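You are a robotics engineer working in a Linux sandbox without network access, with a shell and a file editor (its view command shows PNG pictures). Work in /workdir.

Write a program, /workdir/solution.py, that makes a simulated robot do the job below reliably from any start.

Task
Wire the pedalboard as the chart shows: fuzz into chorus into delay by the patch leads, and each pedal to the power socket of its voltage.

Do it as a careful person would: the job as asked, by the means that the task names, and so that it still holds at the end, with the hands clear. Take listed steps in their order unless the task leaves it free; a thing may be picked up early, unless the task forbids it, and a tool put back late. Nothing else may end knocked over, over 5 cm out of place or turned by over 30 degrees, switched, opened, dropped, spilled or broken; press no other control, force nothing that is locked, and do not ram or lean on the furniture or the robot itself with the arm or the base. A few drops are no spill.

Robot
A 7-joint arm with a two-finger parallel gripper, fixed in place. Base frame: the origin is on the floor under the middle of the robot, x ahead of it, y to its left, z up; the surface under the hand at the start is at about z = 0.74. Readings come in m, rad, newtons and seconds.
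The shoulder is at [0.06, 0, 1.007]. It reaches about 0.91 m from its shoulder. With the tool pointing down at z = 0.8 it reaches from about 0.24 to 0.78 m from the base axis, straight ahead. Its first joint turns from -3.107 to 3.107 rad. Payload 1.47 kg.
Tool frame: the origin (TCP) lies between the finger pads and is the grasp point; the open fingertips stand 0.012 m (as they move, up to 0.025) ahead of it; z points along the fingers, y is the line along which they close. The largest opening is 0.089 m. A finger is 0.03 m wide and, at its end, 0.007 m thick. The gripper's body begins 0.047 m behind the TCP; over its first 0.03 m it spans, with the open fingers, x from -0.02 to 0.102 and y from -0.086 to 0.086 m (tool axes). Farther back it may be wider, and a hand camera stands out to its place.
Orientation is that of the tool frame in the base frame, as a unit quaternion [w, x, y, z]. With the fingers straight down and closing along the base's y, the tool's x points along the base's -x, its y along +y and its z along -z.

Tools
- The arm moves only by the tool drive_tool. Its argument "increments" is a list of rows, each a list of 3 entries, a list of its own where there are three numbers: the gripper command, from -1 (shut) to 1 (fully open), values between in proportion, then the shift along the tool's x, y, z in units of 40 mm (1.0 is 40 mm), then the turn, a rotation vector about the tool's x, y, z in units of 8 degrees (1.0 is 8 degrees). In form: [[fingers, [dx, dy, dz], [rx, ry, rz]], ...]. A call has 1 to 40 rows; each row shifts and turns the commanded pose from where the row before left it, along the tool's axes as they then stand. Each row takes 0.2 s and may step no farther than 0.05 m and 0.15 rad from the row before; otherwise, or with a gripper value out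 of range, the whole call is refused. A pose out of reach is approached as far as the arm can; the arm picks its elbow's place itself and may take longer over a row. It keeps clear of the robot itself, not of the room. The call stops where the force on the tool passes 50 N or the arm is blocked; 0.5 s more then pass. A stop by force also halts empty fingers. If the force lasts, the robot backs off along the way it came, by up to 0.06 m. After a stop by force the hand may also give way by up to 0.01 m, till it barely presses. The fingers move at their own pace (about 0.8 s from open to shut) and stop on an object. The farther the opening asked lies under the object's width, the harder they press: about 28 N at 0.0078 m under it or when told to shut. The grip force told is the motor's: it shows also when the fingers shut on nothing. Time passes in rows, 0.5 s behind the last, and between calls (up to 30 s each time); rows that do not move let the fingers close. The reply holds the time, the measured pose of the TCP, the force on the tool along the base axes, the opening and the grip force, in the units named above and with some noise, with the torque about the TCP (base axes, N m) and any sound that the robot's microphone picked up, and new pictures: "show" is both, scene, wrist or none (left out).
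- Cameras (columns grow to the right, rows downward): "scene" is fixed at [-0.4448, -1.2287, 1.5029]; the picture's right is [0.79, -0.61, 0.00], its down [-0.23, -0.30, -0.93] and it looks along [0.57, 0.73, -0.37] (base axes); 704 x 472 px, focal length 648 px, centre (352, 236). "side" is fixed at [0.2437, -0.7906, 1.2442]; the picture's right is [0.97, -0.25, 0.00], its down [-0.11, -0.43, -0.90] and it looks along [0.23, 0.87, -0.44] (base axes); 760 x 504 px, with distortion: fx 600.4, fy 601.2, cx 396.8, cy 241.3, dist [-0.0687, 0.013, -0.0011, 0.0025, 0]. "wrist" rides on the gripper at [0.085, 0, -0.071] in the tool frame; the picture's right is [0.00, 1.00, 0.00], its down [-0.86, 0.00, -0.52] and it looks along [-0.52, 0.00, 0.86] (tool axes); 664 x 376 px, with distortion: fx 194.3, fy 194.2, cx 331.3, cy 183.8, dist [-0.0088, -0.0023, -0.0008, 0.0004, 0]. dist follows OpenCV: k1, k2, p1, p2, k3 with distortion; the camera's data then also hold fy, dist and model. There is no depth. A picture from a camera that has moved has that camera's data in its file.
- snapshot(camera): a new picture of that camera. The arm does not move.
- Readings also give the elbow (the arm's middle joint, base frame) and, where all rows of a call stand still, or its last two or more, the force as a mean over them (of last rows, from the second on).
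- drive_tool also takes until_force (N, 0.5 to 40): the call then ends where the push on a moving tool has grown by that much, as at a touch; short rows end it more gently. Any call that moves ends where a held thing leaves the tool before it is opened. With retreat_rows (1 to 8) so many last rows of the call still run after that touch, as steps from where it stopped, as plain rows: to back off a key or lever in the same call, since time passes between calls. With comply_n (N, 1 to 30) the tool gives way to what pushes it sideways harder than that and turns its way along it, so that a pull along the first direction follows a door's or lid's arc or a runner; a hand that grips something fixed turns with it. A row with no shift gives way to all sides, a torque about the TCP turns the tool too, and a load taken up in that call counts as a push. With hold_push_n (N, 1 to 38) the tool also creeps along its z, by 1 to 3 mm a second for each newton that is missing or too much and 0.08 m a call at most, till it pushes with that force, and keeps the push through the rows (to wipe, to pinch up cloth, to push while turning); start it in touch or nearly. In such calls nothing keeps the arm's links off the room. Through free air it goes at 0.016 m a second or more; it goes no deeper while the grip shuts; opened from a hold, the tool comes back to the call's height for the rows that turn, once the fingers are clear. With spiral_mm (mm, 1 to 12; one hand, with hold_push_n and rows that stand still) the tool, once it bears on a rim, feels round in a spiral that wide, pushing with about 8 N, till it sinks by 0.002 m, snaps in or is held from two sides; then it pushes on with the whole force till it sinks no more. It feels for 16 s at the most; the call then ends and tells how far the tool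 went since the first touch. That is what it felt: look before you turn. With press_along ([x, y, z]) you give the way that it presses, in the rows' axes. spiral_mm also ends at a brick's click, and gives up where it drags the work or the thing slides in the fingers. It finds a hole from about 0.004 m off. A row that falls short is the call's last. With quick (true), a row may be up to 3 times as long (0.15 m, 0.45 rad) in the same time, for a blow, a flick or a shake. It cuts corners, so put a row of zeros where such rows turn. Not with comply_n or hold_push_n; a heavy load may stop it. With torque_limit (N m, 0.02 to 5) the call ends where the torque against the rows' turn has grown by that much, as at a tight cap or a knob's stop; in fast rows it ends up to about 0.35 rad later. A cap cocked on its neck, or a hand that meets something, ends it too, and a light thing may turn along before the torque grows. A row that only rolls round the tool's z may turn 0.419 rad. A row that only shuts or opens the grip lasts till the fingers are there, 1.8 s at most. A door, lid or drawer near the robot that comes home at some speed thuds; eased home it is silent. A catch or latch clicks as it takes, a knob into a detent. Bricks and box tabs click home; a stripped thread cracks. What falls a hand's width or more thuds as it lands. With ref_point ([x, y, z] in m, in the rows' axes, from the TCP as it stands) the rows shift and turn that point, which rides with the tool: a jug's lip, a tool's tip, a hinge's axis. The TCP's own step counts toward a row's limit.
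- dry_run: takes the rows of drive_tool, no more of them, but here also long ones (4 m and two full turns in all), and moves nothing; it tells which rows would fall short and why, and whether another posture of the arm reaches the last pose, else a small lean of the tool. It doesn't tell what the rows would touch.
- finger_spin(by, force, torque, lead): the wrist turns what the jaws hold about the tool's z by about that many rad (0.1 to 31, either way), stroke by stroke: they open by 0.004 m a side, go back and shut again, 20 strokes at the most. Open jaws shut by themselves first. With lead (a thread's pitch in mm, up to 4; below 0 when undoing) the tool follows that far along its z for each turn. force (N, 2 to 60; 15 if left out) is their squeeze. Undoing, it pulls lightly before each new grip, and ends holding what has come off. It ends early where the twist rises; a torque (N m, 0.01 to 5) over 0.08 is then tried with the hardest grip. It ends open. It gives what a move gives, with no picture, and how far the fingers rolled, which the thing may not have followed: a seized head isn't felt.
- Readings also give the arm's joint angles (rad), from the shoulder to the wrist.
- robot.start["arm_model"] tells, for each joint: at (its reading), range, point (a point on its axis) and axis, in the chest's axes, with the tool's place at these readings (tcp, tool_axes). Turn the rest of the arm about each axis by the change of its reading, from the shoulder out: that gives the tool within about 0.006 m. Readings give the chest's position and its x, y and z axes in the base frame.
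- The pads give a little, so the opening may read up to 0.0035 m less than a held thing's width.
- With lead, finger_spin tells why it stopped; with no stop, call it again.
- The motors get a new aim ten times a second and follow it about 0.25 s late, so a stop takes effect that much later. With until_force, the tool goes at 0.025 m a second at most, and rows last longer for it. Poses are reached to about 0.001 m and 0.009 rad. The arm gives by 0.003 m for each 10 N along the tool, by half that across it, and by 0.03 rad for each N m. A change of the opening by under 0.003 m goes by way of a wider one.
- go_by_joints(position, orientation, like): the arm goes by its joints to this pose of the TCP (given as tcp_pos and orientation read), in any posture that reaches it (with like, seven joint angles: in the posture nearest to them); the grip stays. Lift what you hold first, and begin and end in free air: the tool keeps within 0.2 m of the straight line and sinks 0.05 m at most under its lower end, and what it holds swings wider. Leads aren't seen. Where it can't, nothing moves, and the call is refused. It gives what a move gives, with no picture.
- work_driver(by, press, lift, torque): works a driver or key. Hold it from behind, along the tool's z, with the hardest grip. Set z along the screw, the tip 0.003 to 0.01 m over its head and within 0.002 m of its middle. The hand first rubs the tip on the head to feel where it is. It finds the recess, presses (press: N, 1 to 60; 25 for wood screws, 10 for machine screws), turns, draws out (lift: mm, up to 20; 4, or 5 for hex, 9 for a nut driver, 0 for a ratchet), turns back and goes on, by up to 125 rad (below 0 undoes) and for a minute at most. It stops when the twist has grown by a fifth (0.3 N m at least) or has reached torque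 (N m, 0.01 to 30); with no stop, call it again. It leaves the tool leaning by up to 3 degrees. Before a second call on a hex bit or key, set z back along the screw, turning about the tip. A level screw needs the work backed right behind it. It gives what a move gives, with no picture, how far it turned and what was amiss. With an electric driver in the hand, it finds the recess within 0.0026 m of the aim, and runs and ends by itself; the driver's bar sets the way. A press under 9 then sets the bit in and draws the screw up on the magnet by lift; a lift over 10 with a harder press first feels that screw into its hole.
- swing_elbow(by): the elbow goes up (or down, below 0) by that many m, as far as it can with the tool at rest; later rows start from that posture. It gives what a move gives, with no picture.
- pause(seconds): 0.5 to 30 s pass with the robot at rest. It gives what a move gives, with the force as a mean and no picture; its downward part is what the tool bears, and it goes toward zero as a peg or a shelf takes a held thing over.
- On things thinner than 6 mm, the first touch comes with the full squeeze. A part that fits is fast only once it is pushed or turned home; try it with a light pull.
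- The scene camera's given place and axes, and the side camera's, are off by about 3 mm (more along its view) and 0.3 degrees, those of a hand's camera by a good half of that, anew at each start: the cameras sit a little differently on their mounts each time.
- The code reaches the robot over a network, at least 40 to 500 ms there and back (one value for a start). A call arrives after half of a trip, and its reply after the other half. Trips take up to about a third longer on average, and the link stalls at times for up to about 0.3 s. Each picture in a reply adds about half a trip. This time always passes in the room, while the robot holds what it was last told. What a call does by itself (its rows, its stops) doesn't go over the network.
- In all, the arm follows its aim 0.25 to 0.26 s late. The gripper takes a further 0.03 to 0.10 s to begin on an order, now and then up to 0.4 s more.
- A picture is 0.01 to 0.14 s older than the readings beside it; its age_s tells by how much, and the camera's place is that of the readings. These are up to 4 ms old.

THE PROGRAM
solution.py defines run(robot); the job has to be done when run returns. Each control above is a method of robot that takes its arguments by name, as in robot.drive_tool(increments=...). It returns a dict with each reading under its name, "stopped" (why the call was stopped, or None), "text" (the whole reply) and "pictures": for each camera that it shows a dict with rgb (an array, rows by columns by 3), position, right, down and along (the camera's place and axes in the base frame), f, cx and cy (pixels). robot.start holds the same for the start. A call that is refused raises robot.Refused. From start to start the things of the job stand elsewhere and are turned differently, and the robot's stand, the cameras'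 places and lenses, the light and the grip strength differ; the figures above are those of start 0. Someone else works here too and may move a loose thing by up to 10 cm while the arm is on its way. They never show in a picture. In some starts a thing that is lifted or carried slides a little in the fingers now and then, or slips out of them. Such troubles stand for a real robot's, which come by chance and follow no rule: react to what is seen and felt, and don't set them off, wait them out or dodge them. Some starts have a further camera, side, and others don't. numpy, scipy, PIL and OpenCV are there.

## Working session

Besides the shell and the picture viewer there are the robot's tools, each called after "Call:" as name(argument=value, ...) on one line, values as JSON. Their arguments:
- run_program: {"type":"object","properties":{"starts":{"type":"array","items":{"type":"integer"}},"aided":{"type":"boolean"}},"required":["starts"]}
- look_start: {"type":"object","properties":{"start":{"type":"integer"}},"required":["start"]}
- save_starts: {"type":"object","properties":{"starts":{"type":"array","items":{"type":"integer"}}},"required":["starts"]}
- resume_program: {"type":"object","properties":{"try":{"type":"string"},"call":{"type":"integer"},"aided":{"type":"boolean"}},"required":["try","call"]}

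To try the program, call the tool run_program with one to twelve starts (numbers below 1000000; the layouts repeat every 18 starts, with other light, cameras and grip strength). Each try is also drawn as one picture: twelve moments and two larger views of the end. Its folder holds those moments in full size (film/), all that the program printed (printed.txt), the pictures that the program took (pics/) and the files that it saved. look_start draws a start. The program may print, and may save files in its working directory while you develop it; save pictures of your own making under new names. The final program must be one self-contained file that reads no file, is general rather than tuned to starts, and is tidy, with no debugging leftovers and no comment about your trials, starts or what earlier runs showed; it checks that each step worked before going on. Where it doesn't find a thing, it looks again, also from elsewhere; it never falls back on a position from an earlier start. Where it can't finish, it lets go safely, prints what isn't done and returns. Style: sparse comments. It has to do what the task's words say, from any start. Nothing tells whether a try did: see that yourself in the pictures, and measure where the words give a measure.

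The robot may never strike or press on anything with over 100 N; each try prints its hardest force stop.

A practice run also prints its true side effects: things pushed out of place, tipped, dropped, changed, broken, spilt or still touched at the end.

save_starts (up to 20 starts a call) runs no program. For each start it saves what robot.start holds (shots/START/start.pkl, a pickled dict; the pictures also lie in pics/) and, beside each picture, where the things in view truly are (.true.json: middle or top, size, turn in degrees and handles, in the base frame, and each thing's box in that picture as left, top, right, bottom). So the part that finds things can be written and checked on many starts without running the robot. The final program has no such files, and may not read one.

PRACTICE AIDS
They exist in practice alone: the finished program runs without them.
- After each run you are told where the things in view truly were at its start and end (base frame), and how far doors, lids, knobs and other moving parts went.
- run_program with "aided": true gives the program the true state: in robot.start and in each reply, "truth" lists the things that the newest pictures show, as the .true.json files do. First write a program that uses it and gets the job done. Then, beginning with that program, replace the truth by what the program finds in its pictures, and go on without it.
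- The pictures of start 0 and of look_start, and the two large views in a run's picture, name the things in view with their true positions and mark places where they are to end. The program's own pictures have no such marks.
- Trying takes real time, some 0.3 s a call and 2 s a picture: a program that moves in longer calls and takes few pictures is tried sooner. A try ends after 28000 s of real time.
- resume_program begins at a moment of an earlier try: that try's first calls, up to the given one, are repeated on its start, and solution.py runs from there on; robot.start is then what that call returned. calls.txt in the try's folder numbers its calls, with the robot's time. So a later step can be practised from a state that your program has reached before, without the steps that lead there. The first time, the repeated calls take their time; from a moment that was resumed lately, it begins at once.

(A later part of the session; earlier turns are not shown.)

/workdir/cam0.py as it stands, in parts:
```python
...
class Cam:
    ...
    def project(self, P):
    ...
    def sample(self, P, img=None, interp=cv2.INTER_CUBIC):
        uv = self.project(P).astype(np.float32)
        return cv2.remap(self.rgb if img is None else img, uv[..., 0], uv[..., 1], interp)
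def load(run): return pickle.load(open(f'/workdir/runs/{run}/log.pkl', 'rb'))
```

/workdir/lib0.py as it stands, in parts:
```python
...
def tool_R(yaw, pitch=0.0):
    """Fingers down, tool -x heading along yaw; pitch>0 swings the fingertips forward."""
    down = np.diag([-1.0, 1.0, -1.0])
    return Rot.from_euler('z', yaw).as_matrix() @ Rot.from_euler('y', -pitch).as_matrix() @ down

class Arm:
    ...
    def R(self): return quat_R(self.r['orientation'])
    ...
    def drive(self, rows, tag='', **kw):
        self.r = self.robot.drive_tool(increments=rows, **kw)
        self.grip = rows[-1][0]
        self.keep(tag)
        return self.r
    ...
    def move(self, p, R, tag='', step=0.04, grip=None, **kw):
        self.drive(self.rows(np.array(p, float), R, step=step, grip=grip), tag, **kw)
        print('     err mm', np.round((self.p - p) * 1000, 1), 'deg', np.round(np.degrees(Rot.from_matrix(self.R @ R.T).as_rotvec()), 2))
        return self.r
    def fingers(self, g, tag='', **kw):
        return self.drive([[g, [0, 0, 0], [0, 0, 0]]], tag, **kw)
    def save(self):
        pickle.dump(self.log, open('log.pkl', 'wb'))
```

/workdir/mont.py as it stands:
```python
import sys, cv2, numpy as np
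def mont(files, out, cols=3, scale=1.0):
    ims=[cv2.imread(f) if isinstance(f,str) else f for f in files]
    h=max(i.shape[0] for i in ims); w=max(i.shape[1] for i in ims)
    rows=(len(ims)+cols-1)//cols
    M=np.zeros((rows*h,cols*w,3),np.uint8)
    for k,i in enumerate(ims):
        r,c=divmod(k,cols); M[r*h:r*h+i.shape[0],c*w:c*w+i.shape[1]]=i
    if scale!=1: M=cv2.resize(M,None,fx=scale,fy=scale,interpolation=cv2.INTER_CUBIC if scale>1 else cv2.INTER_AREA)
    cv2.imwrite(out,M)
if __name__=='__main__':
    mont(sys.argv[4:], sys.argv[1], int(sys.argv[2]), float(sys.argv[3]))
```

View /workdir/tmp/a.png

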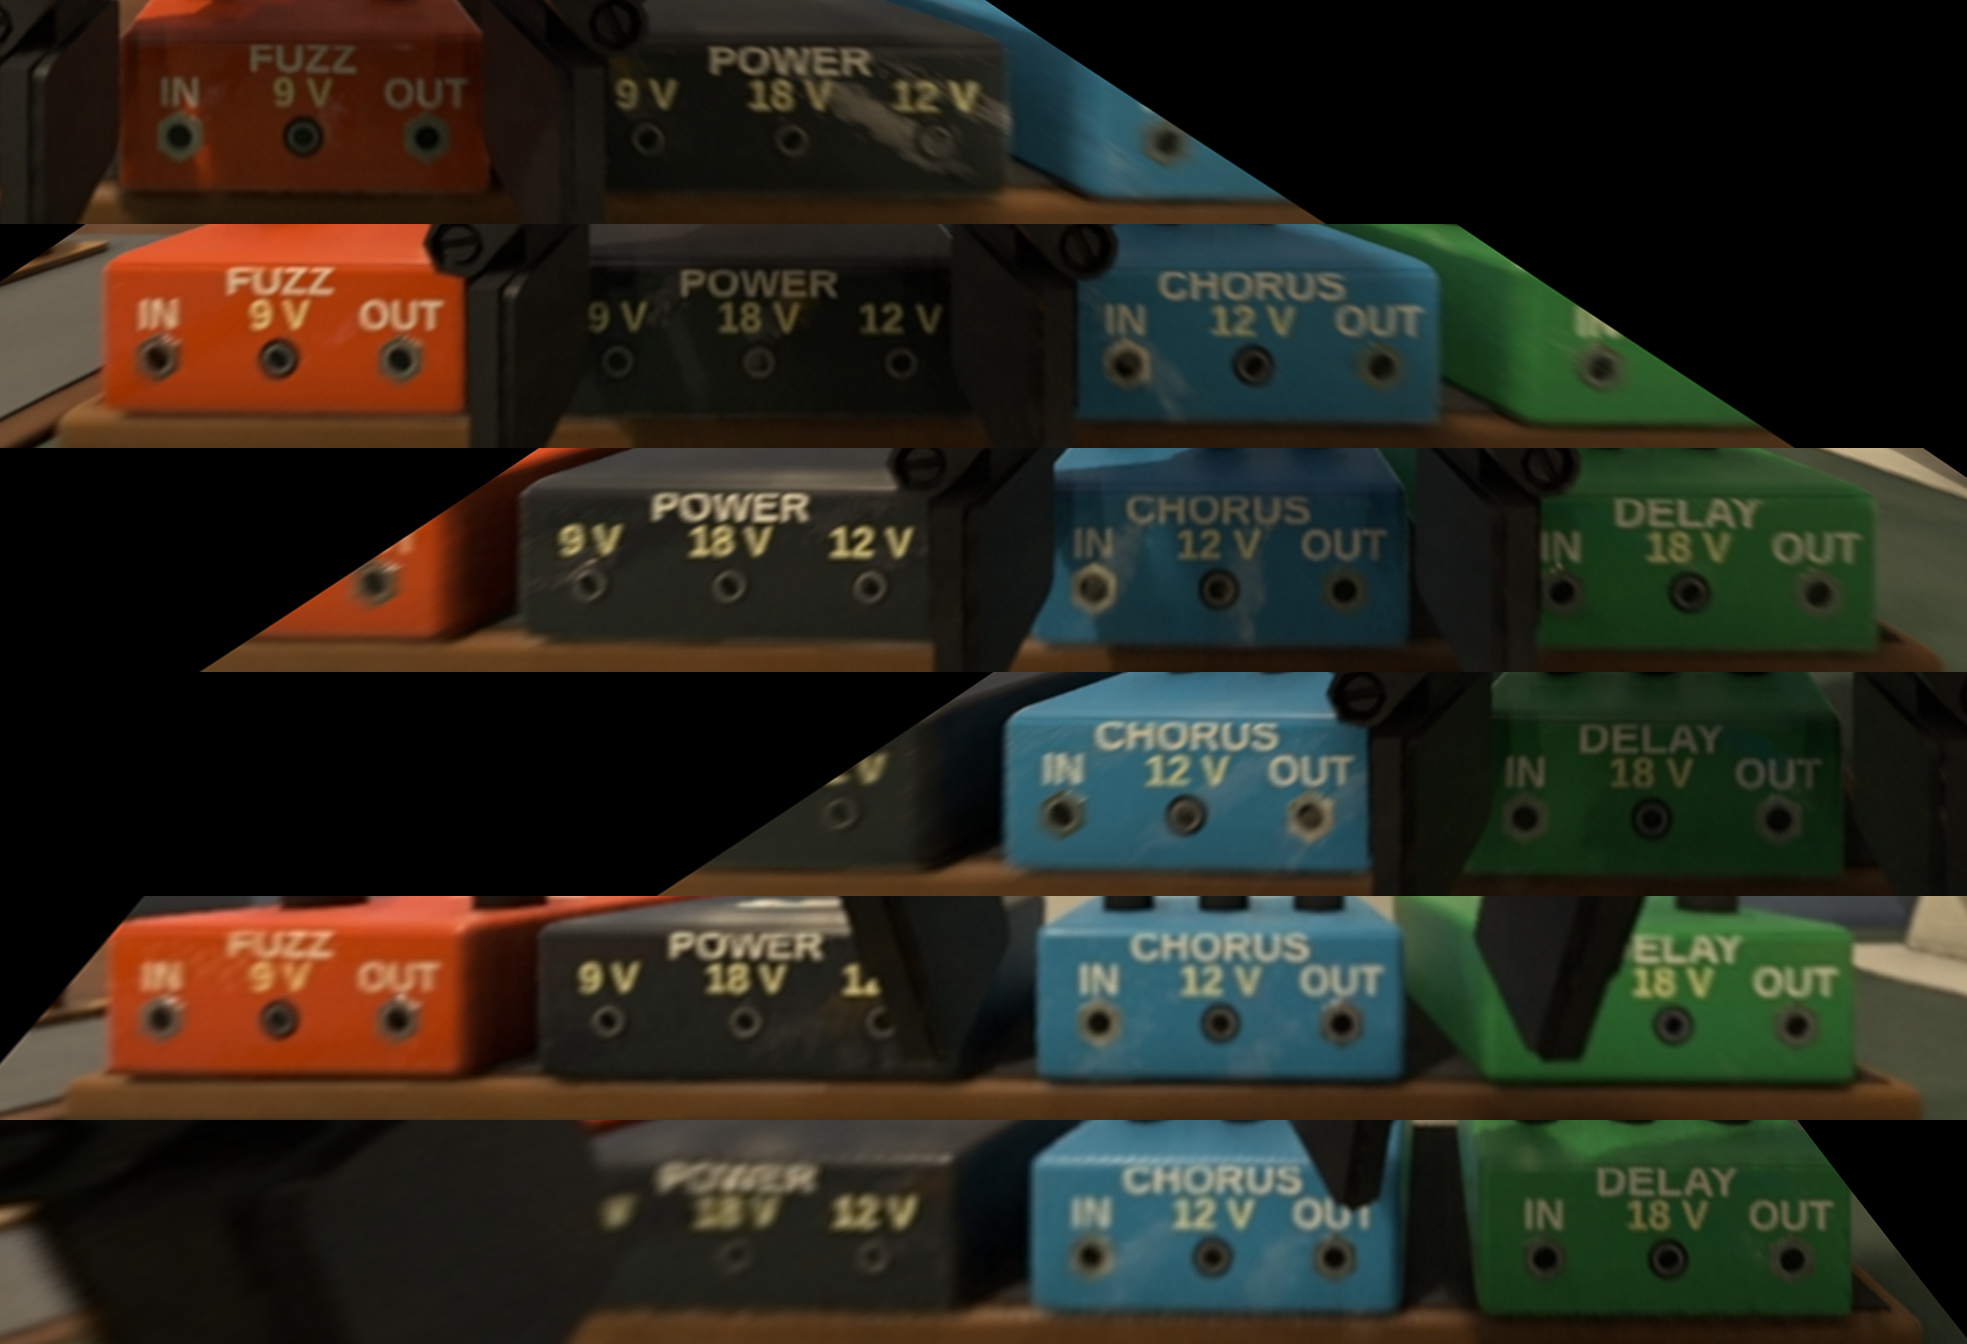

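```bash
cd /workdir; cat > ba0.py <<'E'
from cam0 import *
from lib0 import quat_R
from scipy.optimize import least_squares
from scipy.spatial.transform import Rotation as Rot
from scipy import ndimage as ndi
def sym_centre(cam, c, ey, rad, search=0.005, res=0.0003):
    n=int((rad+search)/res)+1
    g=np.arange(-n,n+1)*res
    U,V=np.meshgrid(g,g)
    P=c+U[...,None]*ey+V[...,None]*np.array([0,0,1.])
    uv=cam.project(P)
    if uv.min()<1 or uv[...,0].max()>662 or uv[...,1].max()>374: return None
    im=np.log(cam.sample(P).astype(np.float32)+8)
    m=int(rad/res); k=np.arange(-m,m+1); rr=np.hypot(*np.meshgrid(k,k))
    mask=(rr<=m).astype(np.float32); N=mask.sum()
    expl=0
    s1=cv2.filter2D(im,-1,mask); tot=cv2.filter2D(im*im,-1,mask)-s1*s1/N
    for r0 in np.arange(0,m+0.1,1.5):
        ring=((rr>=r0)&(rr<r0+1.5)&(rr<=m)).astype(np.float32)
        if ring.sum()==0: continue
        s=cv2.filter2D(im,-1,ring); expl=expl+s*s/ring.sum()
    expl=expl-s1*s1/N
    sc=(expl.sum(-1)/(tot.sum(-1)+N*0.003))[m:-m,m:-m]
    i,j=np.unravel_index(sc.argmax(),sc.shape)
    if not(0<i<sc.shape[0]-1 and 0<j<sc.shape[1]-1): return None
    di=0.5*(sc[i-1,j]-sc[i+1,j])/(sc[i-1,j]-2*sc[i,j]+sc[i+1,j]); dj=0.5*(sc[i,j-1]-sc[i,j+1])/(sc[i,j-1]-2*sc[i,j]+sc[i,j+1])
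    p=c+(j+dj+m-n)*res*ey+(i+di+m-n)*res*np.array([0,0,1.])
    return p, sc[i,j]
if __name__=='__main__':
    L=load('003_start0')
    cams=[Cam(r['pictures']['wrist']) for t,r in L]
    ys=0.27-0.0003*np.array([178,303,427, 616,758,900, 1094,1218,1345,1524,1650,1778])
    S=np.c_[np.full(12,0.579),ys,np.full(12,0.773)]
    for it in range(3):
        obs=[]
        for ci,c in enumerate(cams):
            if ci==0: continue
            for k in range(12):
                o=sym_centre(c,S[k],np.array([0,1.,0]),0.0062 if k in(3,4,5) else 0.007, search=0.005 if it==0 else 0.002)
                if o and o[1]>0.55: obs.append((ci,k,c.project(o[0]),o[1]))
        def res(x, cal):
            out=[]
            for ci,k,uv,_ in obs:
                c=cams[ci]; P=x[:36].reshape(12,3)[k]
                if cal:
                    q=Rot.from_rotvec(x[39:42]).apply(c.M@(P-c.o))+x[36:39]; P=c.M.T@q+c.o
                out.append(c.project(P)-uv)
            return np.r_[np.concatenate(out), x[36:39]/0.002*0.2, x[39:42]/0.003*0.2]
        f=least_squares(res,np.r_[S.ravel(),np.zeros(6)],args=(False,),loss='soft_l1',f_scale=0.3,x_scale=1e-3)
        S=f.x[:36].reshape(12,3)
        print(len(obs),np.median(np.abs(f.fun)))
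    print(np.round(S*1000,1))
    f=least_squares(res,np.r_[S.ravel(),np.zeros(6)],args=(True,),loss='soft_l1',f_scale=0.3,x_scale=1e-3)
    print(np.median(np.abs(f.fun)), np.round(f.x[36:]*1000,2)); S=f.x[:36].reshape(12,3); print(np.round(S*1000,1)); print(np.round(np.linalg.norm(np.diff(S,axis=0),axis=1)*1000,2))
    for ci in range(len(cams)): print(ci,[(k,round(float(s),2),np.round(f.fun[2*i:2*i+2],1).tolist()) for i,(c,k,uv,s) in enumerate(obs) if c==ci][:5])
E
python3 ba0.py
```

```text
123 0.16319182235363883
133 0.1607155778924323
133 0.1553234599649187
[[ 580.3  214.4  776.3]
 [ 580.2  179.2  776.2]
 [ 579.7  144.   776.3]
 [ 578.9   82.   776.6]
 [ 578.6   41.9  776.5]
 [ 578.2    1.9  776.5]
 [ 577.7  -61.2  776.5]
 [ 577.5  -96.1  776.4]
 [ 577.1 -131.1  776.5]
 [ 576.4 -191.2  776.6]
 [ 576.1 -226.1  776.6]
 [ 575.7 -261.   776.7]]
0.1126320550008586 [-0.04 -1.28  1.07  2.68 -2.42  1.7 ]
[[ 580.2  214.7  778.8]
 [ 580.1  179.7  778.6]
 [ 579.9  144.7  778.5]
 [ 579.4   82.7  778.6]
 [ 579.3   42.7  778.5]
 [ 579.1    2.6  778.4]
 [ 578.6  -60.5  778.3]
 [ 578.5  -95.4  778.3]
 [ 578.1 -130.5  778.3]
 [ 577.6 -190.7  778.3]
 [ 577.4 -225.6  778.3]
 [ 577.1 -260.7  778.3]]
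[35.03 34.98 61.96 40.05 40.03 63.14 34.94 35.11 60.17 34.92 35.06]
0 []
1 [(0, 0.92, [0.0, -0.1]), (1, 0.9, [0.1, -0.0]), (2, 0.94, [0.1, -0.1]), (4, 0.85, [0.3, -0.1]), (6, 0.91, [0.0, -0.0])]
2 [(0, 0.92, [-0.1, 0.4]), (1, 0.89, [-0.1, 0.2]), (2, 0.96, [-0.1, 0.2]), (3, 0.8, [-0.2, 0.3]), (4, 0.83, [-0.1, 0.3])]
3 [(0, 0.91, [0.3, 0.1]), (1, 0.84, [0.0, 0.1]), (3, 0.94, [0.2, 0.1]), (4, 0.82, [0.1, -0.0]), (5, 0.92, [0.3, 0.1])]
4 [(0, 0.82, [0.6, -0.1]), (1, 0.83, [0.1, -0.2]), (2, 0.93, [-0.0, -0.3]), (3, 0.87, [0.1, -0.1]), (4, 0.83, [-0.1, -0.1])]
5 [(1, 0.72, [-0.0, -0.2]), (2, 0.83, [-0.0, -0.1]), (3, 0.82, [0.2, -0.1]), (4, 0.84, [0.1, -0.2]), (6, 0.94, [0.2, -0.2])]
6 [(3, 0.63, [-0.9, -0.4]), (4, 0.85, [-0.6, -0.2]), (5, 0.82, [-0.3, -0.2]), (6, 0.82, [-0.4, -0.2]), (7, 0.76, [-0.4, -0.2])]
7 [(4, 0.66, [0.3, 0.1]), (5, 0.74, [0.2, 0.1]), (6, 0.93, [0.3, 0.1]), (7, 0.83, [0.6, 0.2]), (9, 0.95, [0.3, 0.0])]
8 [(6, 0.9, [-0.5, 0.5]), (7, 0.75, [-0.2, 0.7]), (8, 0.85, [-0.7, 0.4]), (9, 0.95, [-0.6, 0.5]), (10, 0.89, [-0.3, 0.6])]
9 [(0, 0.84, [-0.0, 0.0]), (1, 0.76, [-0.2, -0.1]), (2, 0.87, [-0.0, 0.0]), (3, 0.89, [-0.0, -0.1]), (4, 0.9, [0.0, -0.1])]
10 [(4, 0.6, [0.2, 0.2]), (5, 0.74, [0.1, 0.3]), (6, 0.95, [0.1, 0.1]), (7, 0.96, [0.2, 0.3]), (8, 0.95, [0.1, 0.2])]
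11 [(4, 0.88, [0.0, 0.1]), (5, 0.9, [0.1, 0.0]), (6, 0.94, [0.1, 0.0]), (7, 0.8, [0.5, -0.1]), (8, 0.96, [0.1, 0.1])]
12 [(0, 0.63, [-0.1, 0.4]), (1, 0.68, [-0.1, 0.4]), (2, 0.85, [-0.0, 0.5]), (3, 0.74, [0.1, 0.5]), (4, 0.85, [-0.1, 0.5])]
13 [(0, 0.63, [-0.1, -0.1]), (1, 0.64, [0.1, -0.0]), (2, 0.85, [0.1, 0.0]), (4, 0.84, [-0.0, -0.0]), (5, 0.87, [-0.0, -0.0])]
14 [(0, 0.62, [-0.1, -0.1]), (1, 0.65, [0.0, -0.0]), (2, 0.85, [-0.0, -0.0]), (4, 0.85, [-0.0, -0.0]), (5, 0.88, [-0.0, -0.0])]
15 [(0, 0.64, [-0.1, -0.1]), (1, 0.65, [0.1, -0.0]), (2, 0.85, [0.0, 0.0]), (4, 0.84, [-0.0, -0.0]), (5, 0.86, [-0.0, -0.0])]
16 [(0, 0.61, [-0.1, -0.1]), (1, 0.65, [-0.0, -0.1]), (2, 0.84, [0.0, -0.0]), (4, 0.84, [-0.0, -0.0]), (5, 0.88, [-0.0, -0.0])]
```

```bash
cd /workdir; python3 - <<'E'
from cam0 import *
from scipy.spatial.transform import Rotation as Rot
L=load('003_start0')
cams=[Cam(r['pictures']['wrist']) for t,r in L]
x=np.array([-0.04,-1.28,1.07,2.68,-2.42,1.7])*1e-3
for c in cams:
    Q=Rot.from_rotvec(x[3:]).as_matrix(); c.M=Q@c.M; c.o=c.o-c.M.T@x[:3]
ims=[]
for (cx,cy,cz,yaw),ci in [((0.479,0.079,0.747,26),4),((0.501,0.032,0.747,26),4),((0.448,-0.161,0.747,-10),7),((0.457,-0.109,0.747,-10),7),((0.53,-0.05,0.746,9),6),((0.515,0.164,0.746,15),2),((0.505,-0.269,0.746,-36),8),((0.474,-0.311,0.746,-36),8)]:
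    a=np.radians(yaw); d=np.array([np.cos(a),np.sin(a),0]); n=np.array([-d[1],d[0],0])
    U,V=np.meshgrid(np.arange(-0.05,0.05,0.000125),np.arange(0.014,-0.014,-0.000125))
    im=cams[ci].sample(np.array([cx,cy,cz])+U[...,None]*d+V[...,None]*n)
    im=np.clip(255*(im/255.)**0.7,0,255).astype(np.uint8)
    for k in range(-5,6): cv2.line(im,(400+k*80,0),(400+k*80,30 if k else 60),(255,255,255),1)
    ims.append(im[...,::-1])
from mont import mont
mont(ims,'tmp/a.png',2)
E
```

```text
(no output)
```

View /workdir/tmp/a.png

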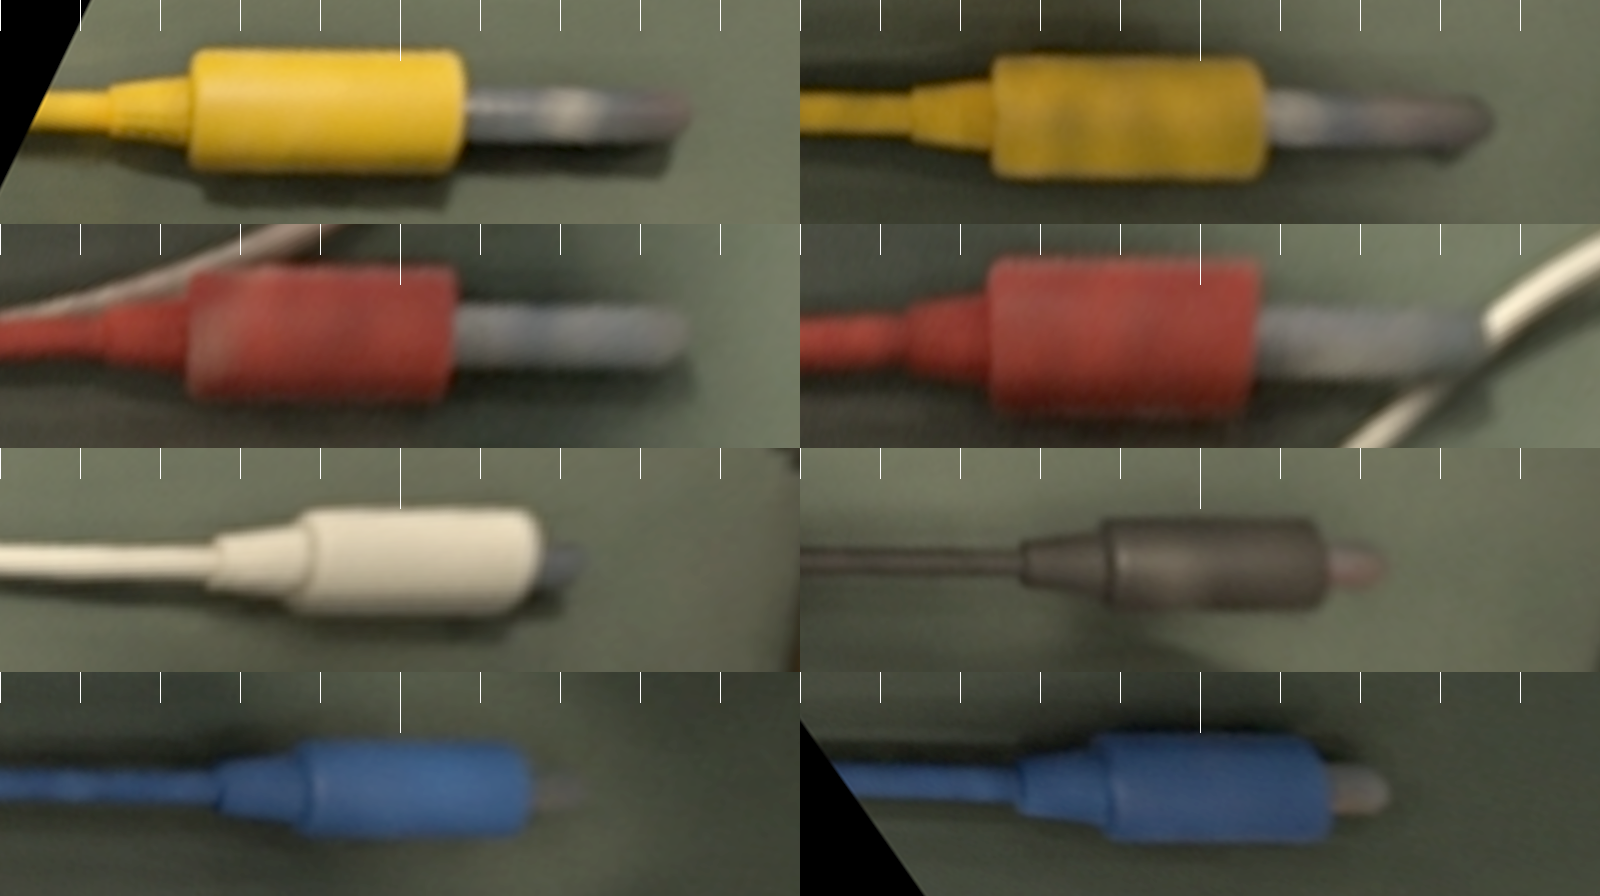

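```bash
cd /workdir; cat > solution.py <<'E'
import sys, os
sys.path.insert(0, '/workdir')
from lib0 import *
Z=[0,0,0]
def run(robot):
    a = Arm(robot)
    def still(n=2, tag='still', **kw): a.drive([[a.grip,Z,Z]]*n, tag, **kw)
    def fine(p,R,tag,**kw):
        a.move(p,R,tag); still(); a.move(p,R,tag+' fine'); still(**kw)
        print('     final err mm', np.round((a.p - p) * 1000, 1), 'deg', np.round(np.degrees(Rot.from_matrix(a.R @ R.T).as_rotvec()), 2))
    c=np.array([0.479,0.079,0.747]); yaw=np.radians(26); d=np.array([np.cos(yaw),np.sin(yaw),0])
    g=c-0.012*d
    a.grip=-0.3
    fine(np.r_[g[:2],0.80],tool_R(yaw),'hover',show='wrist')
    fine(np.r_[g[:2],0.772],tool_R(yaw),'low',show='wrist')
    a.drive([[a.grip,[0,0,0.05],Z]]*8,'touch',until_force=4,show='wrist')
    print(a.r['text'])
    still(3)
    a.drive([[a.grip,[0,0,-0.05],Z]],'up')
    still(3)
    a.fingers(-1,'shut',show='wrist')
    still(3)
    zg=a.p[2]-0.747
    a.move(a.p+[0,0,0.04],a.R,'lift',show='both')
    S=np.array([0.5799,0.1447,0.7783]); by=np.radians(-0.35); n=np.array([np.cos(by),np.sin(by),0])
    fine(S-n*(0.048+0.008)+[0,0,zg],tool_R(by),'front',show='both')
    for i in range(12):
        a.drive([[-1,[-0.1,0,0],Z]],'push',until_force=20)
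        if a.r['stopped']: print(a.r['text'])
        still(3)
        print('    mean', a.r['mean force'], 'depth', round((a.p-S)@n*1000+48,1))
        if np.linalg.norm(a.r['mean force'])>22: break
    still(show='both')
    a.fingers(-0.45,'open',show='wrist')
    a.move(a.p+[0,0,0.05],a.R,'up',show='both')
    print([t for t in a.r['truth'] if 'yellow' in t['name']])
    a.save()
E
```

```text
(no output)
```

Call:
run_program(starts=[0], aided=true)

```text
start 0: the program ran to its end; ended at 71 s after 46 calls; force stops 0; side effects: none; picture: runs/004_start0/film.png
truly, at the start (base frame, m): yellow patch lead middle [0.376, 0.001, 0.743]; yellow patch plug middle [0.479, 0.079, 0.747], turned -64.0 degrees; yellow patch plug middle [0.501, 0.032, 0.747], turned -64.0 degrees; red patch lead middle [0.328, -0.113, 0.743]; red patch plug middle [0.457, -0.109, 0.747], turned -100.0 degrees; red patch plug middle [0.448, -0.161, 0.747], turned -100.0 degrees; black power lead middle [0.4, 0.16, 0.742]; black power plug middle [0.502, 0.214, 0.746], turned -75.0 degrees; black power plug middle [0.515, 0.164, 0.746], turned -75.0 degrees; white power lead middle [0.426, -0.101, 0.743]; white power plug middle [0.53, -0.05, 0.746], turned -81.0 degrees; white power plug middle [0.538, -0.102, 0.746], turned -81.0 degrees; blue power lead middle [0.399, -0.224, 0.742]; blue power plug middle [0.505, -0.269, 0.746], turned -126.0 degrees; blue power plug middle [0.474, -0.311, 0.746], turned -126.0 degrees; pedalboard middle [0.648, -0.026, 0.781], turned -90.0 degrees
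truly, at the end (base frame, m): yellow patch lead middle [0.433, 0.124, 0.753]; yellow patch plug middle [0.577, 0.146, 0.778], turned -91.0 degrees; yellow patch plug middle [0.517, 0.02, 0.747], turned -120.0 degrees; red patch lead middle [0.328, -0.113, 0.743]; red patch plug middle [0.457, -0.109, 0.747], turned -100.0 degrees; red patch plug middle [0.448, -0.161, 0.747], turned -100.0 degrees; black power lead middle [0.4, 0.16, 0.742]; black power plug middle [0.502, 0.214, 0.746], turned -75.0 degrees; black power plug middle [0.515, 0.164, 0.746], turned -75.0 degrees; white power lead middle [0.426, -0.101, 0.743]; white power plug middle [0.53, -0.05, 0.746], turned -81.0 degrees; white power plug middle [0.538, -0.102, 0.746], turned -81.0 degrees; blue power lead middle [0.399, -0.224, 0.742]; blue power plug middle [0.505, -0.269, 0.746], turned -126.0 degrees; blue power plug middle [0.474, -0.311, 0.746], turned -126.0 degrees; pedalboard middle [0.649, -0.025, 0.781], turned -91.0 degrees
.002, 1.0, 0.001] F [-2.6, 2.8, 0.2] M [0.12, 0.04, 0.16] open 0.0145 27.5 None
    mean [-2.3, 3.5, 0.0] depth 19.9
push t=52.3 [0.5537, 0.1448, 0.7974] [-0.001, 0.003, 1.0, 0.001] F [-8.6, 1.9, 2.7] M [0.02, 0.04, 0.12] open 0.0145 28.1 None
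still t=53.9 [0.5537, 0.1448, 0.7974] [-0.001, 0.003, 1.0, 0.001] F [-8.2, 2.9, 1.4] M [0.06, 0.0, 0.09] open 0.0145 27.9 None
    mean [-7.73, 2.79, 2.5] depth 21.8
push t=55.1 [0.5577, 0.1448, 0.7974] [-0.002, 0.003, 1.0, 0.001] F [-8.4, 3.0, 1.7] M [0.1, 0.04, 0.12] open 0.0145 28.3 None
still t=56.7 [0.5577, 0.1448, 0.7974] [-0.002, 0.003, 1.0, 0.001] F [-7.1, 3.2, 2.8] M [0.09, 0.03, 0.14] open 0.0145 27.7 None
    mean [-7.75, 3.61, 2.08] depth 25.8
push t=57.8 [0.5611, 0.145, 0.7973] [-0.002, 0.003, 1.0, 0.001] F [-7.1, 3.2, 1.5] M [0.04, 0.05, 0.11] open 0.0145 27.6 None
still t=59.4 [0.5614, 0.1449, 0.7973] [-0.002, 0.003, 1.0, 0.001] F [-7.9, 2.9, 1.5] M [0.06, 0.05, 0.12] open 0.0145 28.1 None
    mean [-8.28, 3.27, 2.03] depth 29.5
push t=60.7 [0.5649, 0.1448, 0.7973] [-0.002, 0.003, 1.0, 0.001] F [-9.3, 2.4, 3.6] M [0.09, 0.01, 0.1] open 0.0145 27.9 None
still t=62.2 [0.5649, 0.1448, 0.7973] [-0.002, 0.003, 1.0, 0.001] F [-10.7, 2.2, 3.4] M [0.02, 0.04, 0.09] open 0.0145 28.2 None
    mean [-10.24, 2.51, 3.16] depth 33.0
push t=63.4 [0.5651, 0.1448, 0.7972] [-0.005, 0.004, 1.0, 0.001] F [-18.3, 1.2, 6.5] M [0.03, 0.12, 0.06] open 0.0145 28.2 None
still t=64.9 [0.5652, 0.1448, 0.7971] [-0.005, 0.004, 1.0, 0.0] F [-17.5, 1.4, 6.9] M [0.07, 0.08, 0.06] open 0.0145 27.7 None
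    mean [-17.89, 1.86, 6.8] depth 33.3
still t=66.4 [0.5652, 0.1449, 0.797] [-0.005, 0.004, 1.0, 0.0] F [-17.5, 0.7, 6.3] M [0.07, 0.12, 0.03] open 0.0145 27.4 None
open t=69.0 [0.5653, 0.145, 0.7972] [-0.005, 0.004, 1.0, 0.001] F [0.7, 0.1, -0.2] M [0.01, 0.0, 0.0] open 0.0249 0.2 None
up t=70.7 [0.5713, 0.1429, 0.8469] [0.0, 0.003, 1.0, 0.002] F [-0.6, 0.5, -0.6] M [0.01, -0.03, -0.02] open 0.0249 0.1 None
     err mm [ 6.  -2.1 -0.3] deg [ 0.11 -0.57  0.11]
[{'name': 'yellow patch lead', 'centre': [0.433, 0.124, 0.753], 'corners': [[0.358, 0.137, 0.746], [0.487, 0.037, 0.747], [0.543, 0.146, 0.778], [0.375, 0.17, 0.747]], 'top_z': 0.778}, {'name': 'yellow patch plug', 'centre': [0.577, 0.146, 0.778], 'size': [0.014, 0.014, 0.072], 'yaw': -91.0, 'tilt': 90, 'foot_top_z': [0.77, 0.786]}, {'name': 'yellow patch plug', 'centre': [0.517, 0.02, 0.747], 'size': [0.014, 0.014, 0.072], 'yaw': -120.0, 'tilt': 90, 'foot_top_z': [0.74, 0.755]}]
```

```bash
cd /workdir; grep -v '^chest\|^joint\|^elbow' runs/004_start0/printed.txt | head -68 | cut -c1-170; python3 - <<'E'
from cam0 import *
from mont import mont
L=load('004_start0')
ims=[]
for t,r in L:
    if 'wrist' in r['pictures']:
        im=r['pictures']['wrist']['rgb'][130:330,232:432,::-1].copy(); im=np.clip(255*(im/255.)**0.7,0,255).astype(np.uint8); cv2.putText(im,t,(3,12),0,0.4,(255,255,255)); ims.append(im)
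mont(ims,'tmp/a.png',5,2)
E
```

```text
hover t=2.4 [0.4668, 0.0737, 0.7988] [0.0, -0.225, 0.974, 0.0] F [-0.1, -0.1, 0.2] M [-0.04, 0.0, 0.01] open 0.0313 0.1 None
     err mm [-1.4 -0.  -1.2] deg [0.   0.   0.02]
still t=3.8 [0.4669, 0.0738, 0.7989] [0.001, -0.226, 0.974, 0.0] F [0.1, 0.5, 0.5] M [-0.02, -0.01, -0.01] open 0.0313 0.1 None
hover fine t=5.1 [0.4684, 0.0741, 0.7998] [0.001, -0.226, 0.974, 0.0] F [-0.1, 0.4, -0.8] M [0.0, 0.0, 0.0] open 0.0313 0.0 None
     err mm [ 0.2  0.4 -0.2] deg [ 0.03 -0.11  0.13]
still t=6.5 [0.4684, 0.074, 0.7998] [0.001, -0.226, 0.974, 0.0] F [0.9, -0.9, -0.5] M [-0.01, 0.02, 0.0] open 0.0313 0.1 None
     final err mm [ 0.2  0.3 -0.2] deg [ 0.03 -0.11  0.13]
low t=8.0 [0.4687, 0.0719, 0.7722] [-0.005, -0.222, 0.975, 0.001] F [-0.4, 0.1, -0.2] M [-0.03, 0.05, 0.01] open 0.0313 0.2 None
     err mm [ 0.5 -1.8  0.2] deg [-0.02  0.58 -0.35]
still t=9.4 [0.4682, 0.0718, 0.7723] [-0.005, -0.222, 0.975, 0.001] F [0.3, 0.4, -0.2] M [0.0, -0.02, -0.02] open 0.0313 0.0 None
low fine t=10.6 [0.4685, 0.0746, 0.7723] [0.001, -0.226, 0.974, -0.001] F [-0.1, -0.5, 0.1] M [0.01, -0.01, 0.0] open 0.0313 0.1 None
     err mm [0.3 0.9 0.3] deg [-0.09 -0.14  0.13]
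still t=12.0 [0.4685, 0.0745, 0.7723] [0.001, -0.226, 0.974, -0.001] F [-0.1, 1.4, -1.0] M [0.01, -0.03, -0.02] open 0.0313 0.1 None
     final err mm [0.3 0.8 0.3] deg [-0.09 -0.14  0.13]
touch t=14.4 [0.4694, 0.0755, 0.7651] [0.001, -0.226, 0.974, 0.0] F [-1.1, 0.2, 1.0] M [0.02, 0.04, -0.02] open 0.0313 0.1 stopped in row 6: the force on the tool changed
time: 14.4
tcp_pos: [0.4694, 0.0755, 0.7651]
orientation: [0.001, -0.226, 0.974, 0.0]
wrist_force: [-1.1, 0.2, 1.0]
moment: [0.02, 0.04, -0.02]
opening: 0.0313
grip_force: 0.1
stopped in row 6: the force on the tool changed by as much as was asked; the commanded pose now lies on the row's line, as far along as the tool got
still t=16.3 [0.4694, 0.0755, 0.7651] [0.001, -0.226, 0.974, 0.0] F [-0.5, 0.7, 0.7] M [-0.02, 0.01, 0.0] open 0.0313 0.1 None
up t=17.4 [0.4692, 0.0757, 0.7663] [0.001, -0.226, 0.974, 0.0] F [-0.5, 0.6, -0.5] M [0.0, 0.02, -0.02] open 0.0313 0.0 None
still t=19.1 [0.4692, 0.0757, 0.7662] [0.001, -0.226, 0.974, -0.001] F [-0.4, -1.4, 0.5] M [0.01, -0.03, -0.03] open 0.0313 0.1 None
shut t=20.8 [0.4692, 0.0757, 0.7662] [0.001, -0.226, 0.974, 0.0] F [-0.6, -0.3, -0.7] M [0.03, 0.02, 0.0] open 0.0145 27.8 None
still t=22.7 [0.4692, 0.0757, 0.7662] [0.001, -0.226, 0.974, 0.0] F [0.2, 0.5, -0.4] M [0.01, 0.0, -0.01] open 0.0145 27.5 None
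lift t=24.3 [0.4693, 0.0759, 0.8071] [0.001, -0.226, 0.974, 0.0] F [0.3, -0.5, 0.8] M [-0.03, -0.05, -0.02] open 0.0145 28.0 None
     err mm [0.1 0.2 0.9] deg [0. 0. 0.]
front t=27.0 [0.5232, 0.147, 0.7974] [0.002, 0.002, 1.0, -0.001] F [0.7, 1.5, 1.0] M [0.02, -0.01, -0.01] open 0.0145 28.2 None
     err mm [-0.7  2.  -0.1] deg [-0.12 -0.23  0.12]
still t=28.5 [0.5229, 0.1466, 0.7972] [0.001, 0.002, 1.0, -0.001] F [0.0, -0.8, -0.5] M [0.03, 0.0, 0.0] open 0.0145 28.0 None
front fine t=29.7 [0.5245, 0.1442, 0.7975] [0.001, 0.006, 1.0, -0.001] F [0.2, -0.2, -0.5] M [0.0, -0.02, 0.0] open 0.0145 28.7 None
     err mm [ 0.6 -0.8  0. ] deg [-0.11 -0.11 -0.34]
still t=31.0 [0.5244, 0.1443, 0.7974] [0.001, 0.006, 1.0, -0.001] F [0.0, -0.3, -0.7] M [0.0, -0.01, -0.01] open 0.0145 27.8 None
     final err mm [ 0.5 -0.7 -0.1] deg [-0.11 -0.11 -0.34]
push t=32.6 [0.5292, 0.1435, 0.7975] [0.001, 0.006, 1.0, -0.001] F [0.8, 0.2, -0.3] M [0.01, -0.03, -0.02] open 0.0145 27.6 None
still t=34.1 [0.5291, 0.1437, 0.7974] [0.001, 0.006, 1.0, -0.001] F [-0.6, -0.1, -0.5] M [0.0, -0.01, 0.0] open 0.0145 28.2 None
    mean [0.21, 0.14, -0.36] depth -2.8
push t=35.5 [0.5326, 0.1438, 0.7973] [0.001, 0.005, 1.0, -0.001] F [-0.3, -0.3, 0.8] M [0.02, 0.0, 0.01] open 0.0145 28.0 None
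still t=37.1 [0.5334, 0.1431, 0.7972] [0.001, 0.006, 1.0, -0.001] F [0.2, 0.5, -0.3] M [0.03, -0.01, 0.04] open 0.0145 28.0 None
    mean [-0.1, 0.05, -0.05] depth 1.5
push t=38.4 [0.536, 0.1439, 0.7968] [0.0, 0.005, 1.0, -0.001] F [-1.8, 2.1, -1.3] M [0.03, 0.02, 0.03] open 0.0145 27.7 None
still t=40.0 [0.5361, 0.1439, 0.7969] [0.0, 0.004, 1.0, 0.0] F [-2.5, 1.3, 0.2] M [0.05, 0.05, 0.06] open 0.0145 28.0 None
    mean [-2.16, 0.93, -0.47] depth 4.2
push t=41.2 [0.5412, 0.1447, 0.7973] [0.001, 0.002, 1.0, 0.001] F [-0.2, 3.1, -1.9] M [0.08, 0.06, 0.17] open 0.0145 27.8 None
still t=42.8 [0.5412, 0.1446, 0.7973] [0.001, 0.002, 1.0, 0.001] F [-1.0, 3.2, -0.9] M [0.08, 0.06, 0.11] open 0.0145 27.7 None
    mean [-0.17, 3.16, -0.82] depth 9.3
push t=44.0 [0.5439, 0.1448, 0.7972] [0.0, 0.002, 1.0, 0.001] F [-2.3, 4.3, 0.4] M [0.05, 0.05, 0.14] open 0.0145 27.8 None
still t=45.5 [0.544, 0.1448, 0.7971] [0.001, 0.002, 1.0, 0.001] F [-1.7, 4.0, -1.0] M [0.06, 0.04, 0.17] open 0.0145 28.4 None
    mean [-1.98, 3.75, -0.16] depth 12.1
push t=46.7 [0.5473, 0.1447, 0.7973] [0.0, 0.002, 1.0, 0.001] F [-3.7, 3.5, -0.3] M [0.03, 0.01, 0.13] open 0.0145 28.2 None
still t=48.4 [0.5477, 0.1446, 0.7973] [0.0, 0.002, 1.0, 0.001] F [-1.9, 2.6, -0.2] M [0.06, 0.06, 0.11] open 0.0145 28.4 None
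    mean [-2.68, 2.93, -0.36] depth 15.8
push t=49.5 [0.5518, 0.1447, 0.7971] [0.0, 0.002, 1.0, 0.001] F [-2.3, 3.6, -0.5] M [0.07, 0.01, 0.13] open 0.0145 27.9 None
still t=51.1 [0.5518, 0.1447, 0.7971] [0.0, 0.002, 1.0, 0.001] F [-2.6, 2.8, 0.2] M [0.12, 0.04, 0.16] open 0.0145 27.5 None
    mean [-2.3, 3.5, 0.0] depth 19.9
push t=52.3 [0.5537, 0.1448, 0.7974] [-0.001, 0.003, 1.0, 0.001] F [-8.6, 1.9, 2.7] M [0.02, 0.04, 0.12] open 0.0145 28.1 None
still t=53.9 [0.5537, 0.1448, 0.7974] [-0.001, 0.003, 1.0, 0.001] F [-8.2, 2.9, 1.4] M [0.06, 0.0, 0.09] open 0.0145 27.9 None
    mean [-7.73, 2.79, 2.5] depth 21.8
push t=55.1 [0.5577, 0.1448, 0.7974] [-0.002, 0.003, 1.0, 0.001] F [-8.4, 3.0, 1.7] M [0.1, 0.04, 0.12] open 0.0145 28.3 None
still t=56.7 [0.5577, 0.1448, 0.7974] [-0.002, 0.003, 1.0, 0.001] F [-7.1, 3.2, 2.8] M [0.09, 0.03, 0.14] open 0.0145 27.7 None
    mean [-7.75, 3.61, 2.08] depth 25.8
push t=57.8 [0.5611, 0.145, 0.7973] [-0.002, 0.003, 1.0, 0.001] F [-7.1, 3.2, 1.5] M [0.04, 0.05, 0.11] open 0.0145 27.6 None
still t=59.4 [0.5614, 0.1449, 0.7973] [-0.002, 0.003, 1.0, 0.001] F [-7.9, 2.9, 1.5] M [0.06, 0.05, 0.12] open 0.0145 28.1 None
    mean [-8.28, 3.27, 2.03] depth 29.5
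push t=60.7 [0.5649, 0.1448, 0.7973] [-0.002, 0.003, 1.0, 0.001] F [-9.3, 2.4, 3.6] M [0.09, 0.01, 0.1] open 0.0145 27.9 None
```

View /workdir/tmp/a.png

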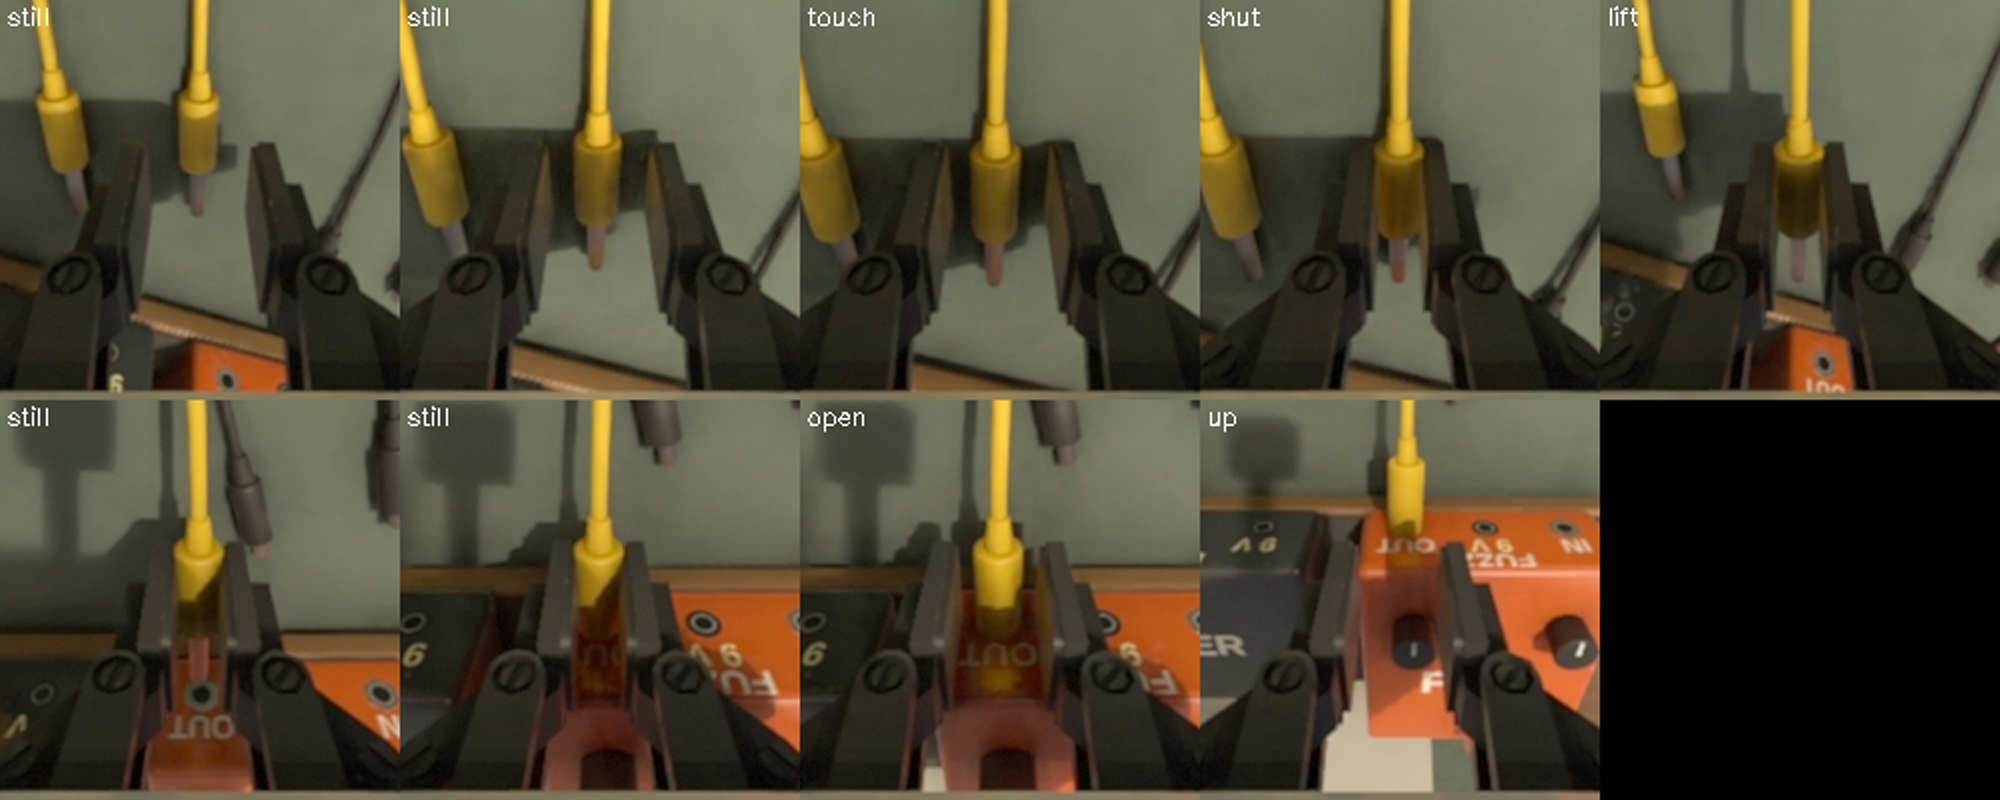

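```bash
cd /workdir; cat > solution.py <<'E'
import sys, os
sys.path.insert(0, '/workdir')
from lib0 import *
Z=[0,0,0]
def run(robot):
    a = Arm(robot)
    def still(n=2, tag='still', **kw): a.drive([[a.grip,Z,Z]]*n, tag, **kw)
    def fine(p,R,tag,**kw):
        a.move(p,R,tag); a.move(p,R,tag+' fine'); still(**kw)
    for c,yaw,back,tip,S in [([0.479,0.079,0.747],26,0.012,0.048,[0.5799,0.1447,0.7783]),([0.53,-0.05,0.746],9,0.0045,0.0275,[0.5785,-0.0954,0.7783])]:
        c=np.array(c); S=np.array(S); yaw=np.radians(yaw); d=np.array([np.cos(yaw),np.sin(yaw),0])
        g=c-back*d
        a.grip=-0.3
        a.move(np.r_[g[:2],0.83],tool_R(yaw),'hover')
        fine(np.r_[g[:2],0.7665],tool_R(yaw),'low')
        a.fingers(-1,'shut')
        zg=a.p[2]-c[2]
        a.move(a.p+[0,0,0.04],a.R,'lift')
        by=np.radians(-0.35); n=np.array([np.cos(by),np.sin(by),0])
        fine(S-n*(tip+0.003)+[0,0,zg],tool_R(by),'front',show='wrist')
        for i in range(30):
            a.drive([[-1,[-(0.1 if tip>0.04 and i<5 else 0.035),0,0],Z]]+[[-1,Z,Z]]*4,'push',show='wrist')
            print('    mean', a.r['mean force'], 'depth', round(((a.p-S)@n+tip)*1000,1), [s for s in a.r['text'].split('\n') if 'sound' in s or 'click' in s])
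            if np.linalg.norm(a.r['mean force'])>22: break
        a.fingers(-0.45,'open',show='wrist')
        a.move(a.p+[0,0,0.05],a.R,'up',show='wrist')
        print([t for t in a.r['truth'] if 'plug' in t['name'] and t['centre'][2]>0.76])
    a.save()
E
```

```text
(no output)
```

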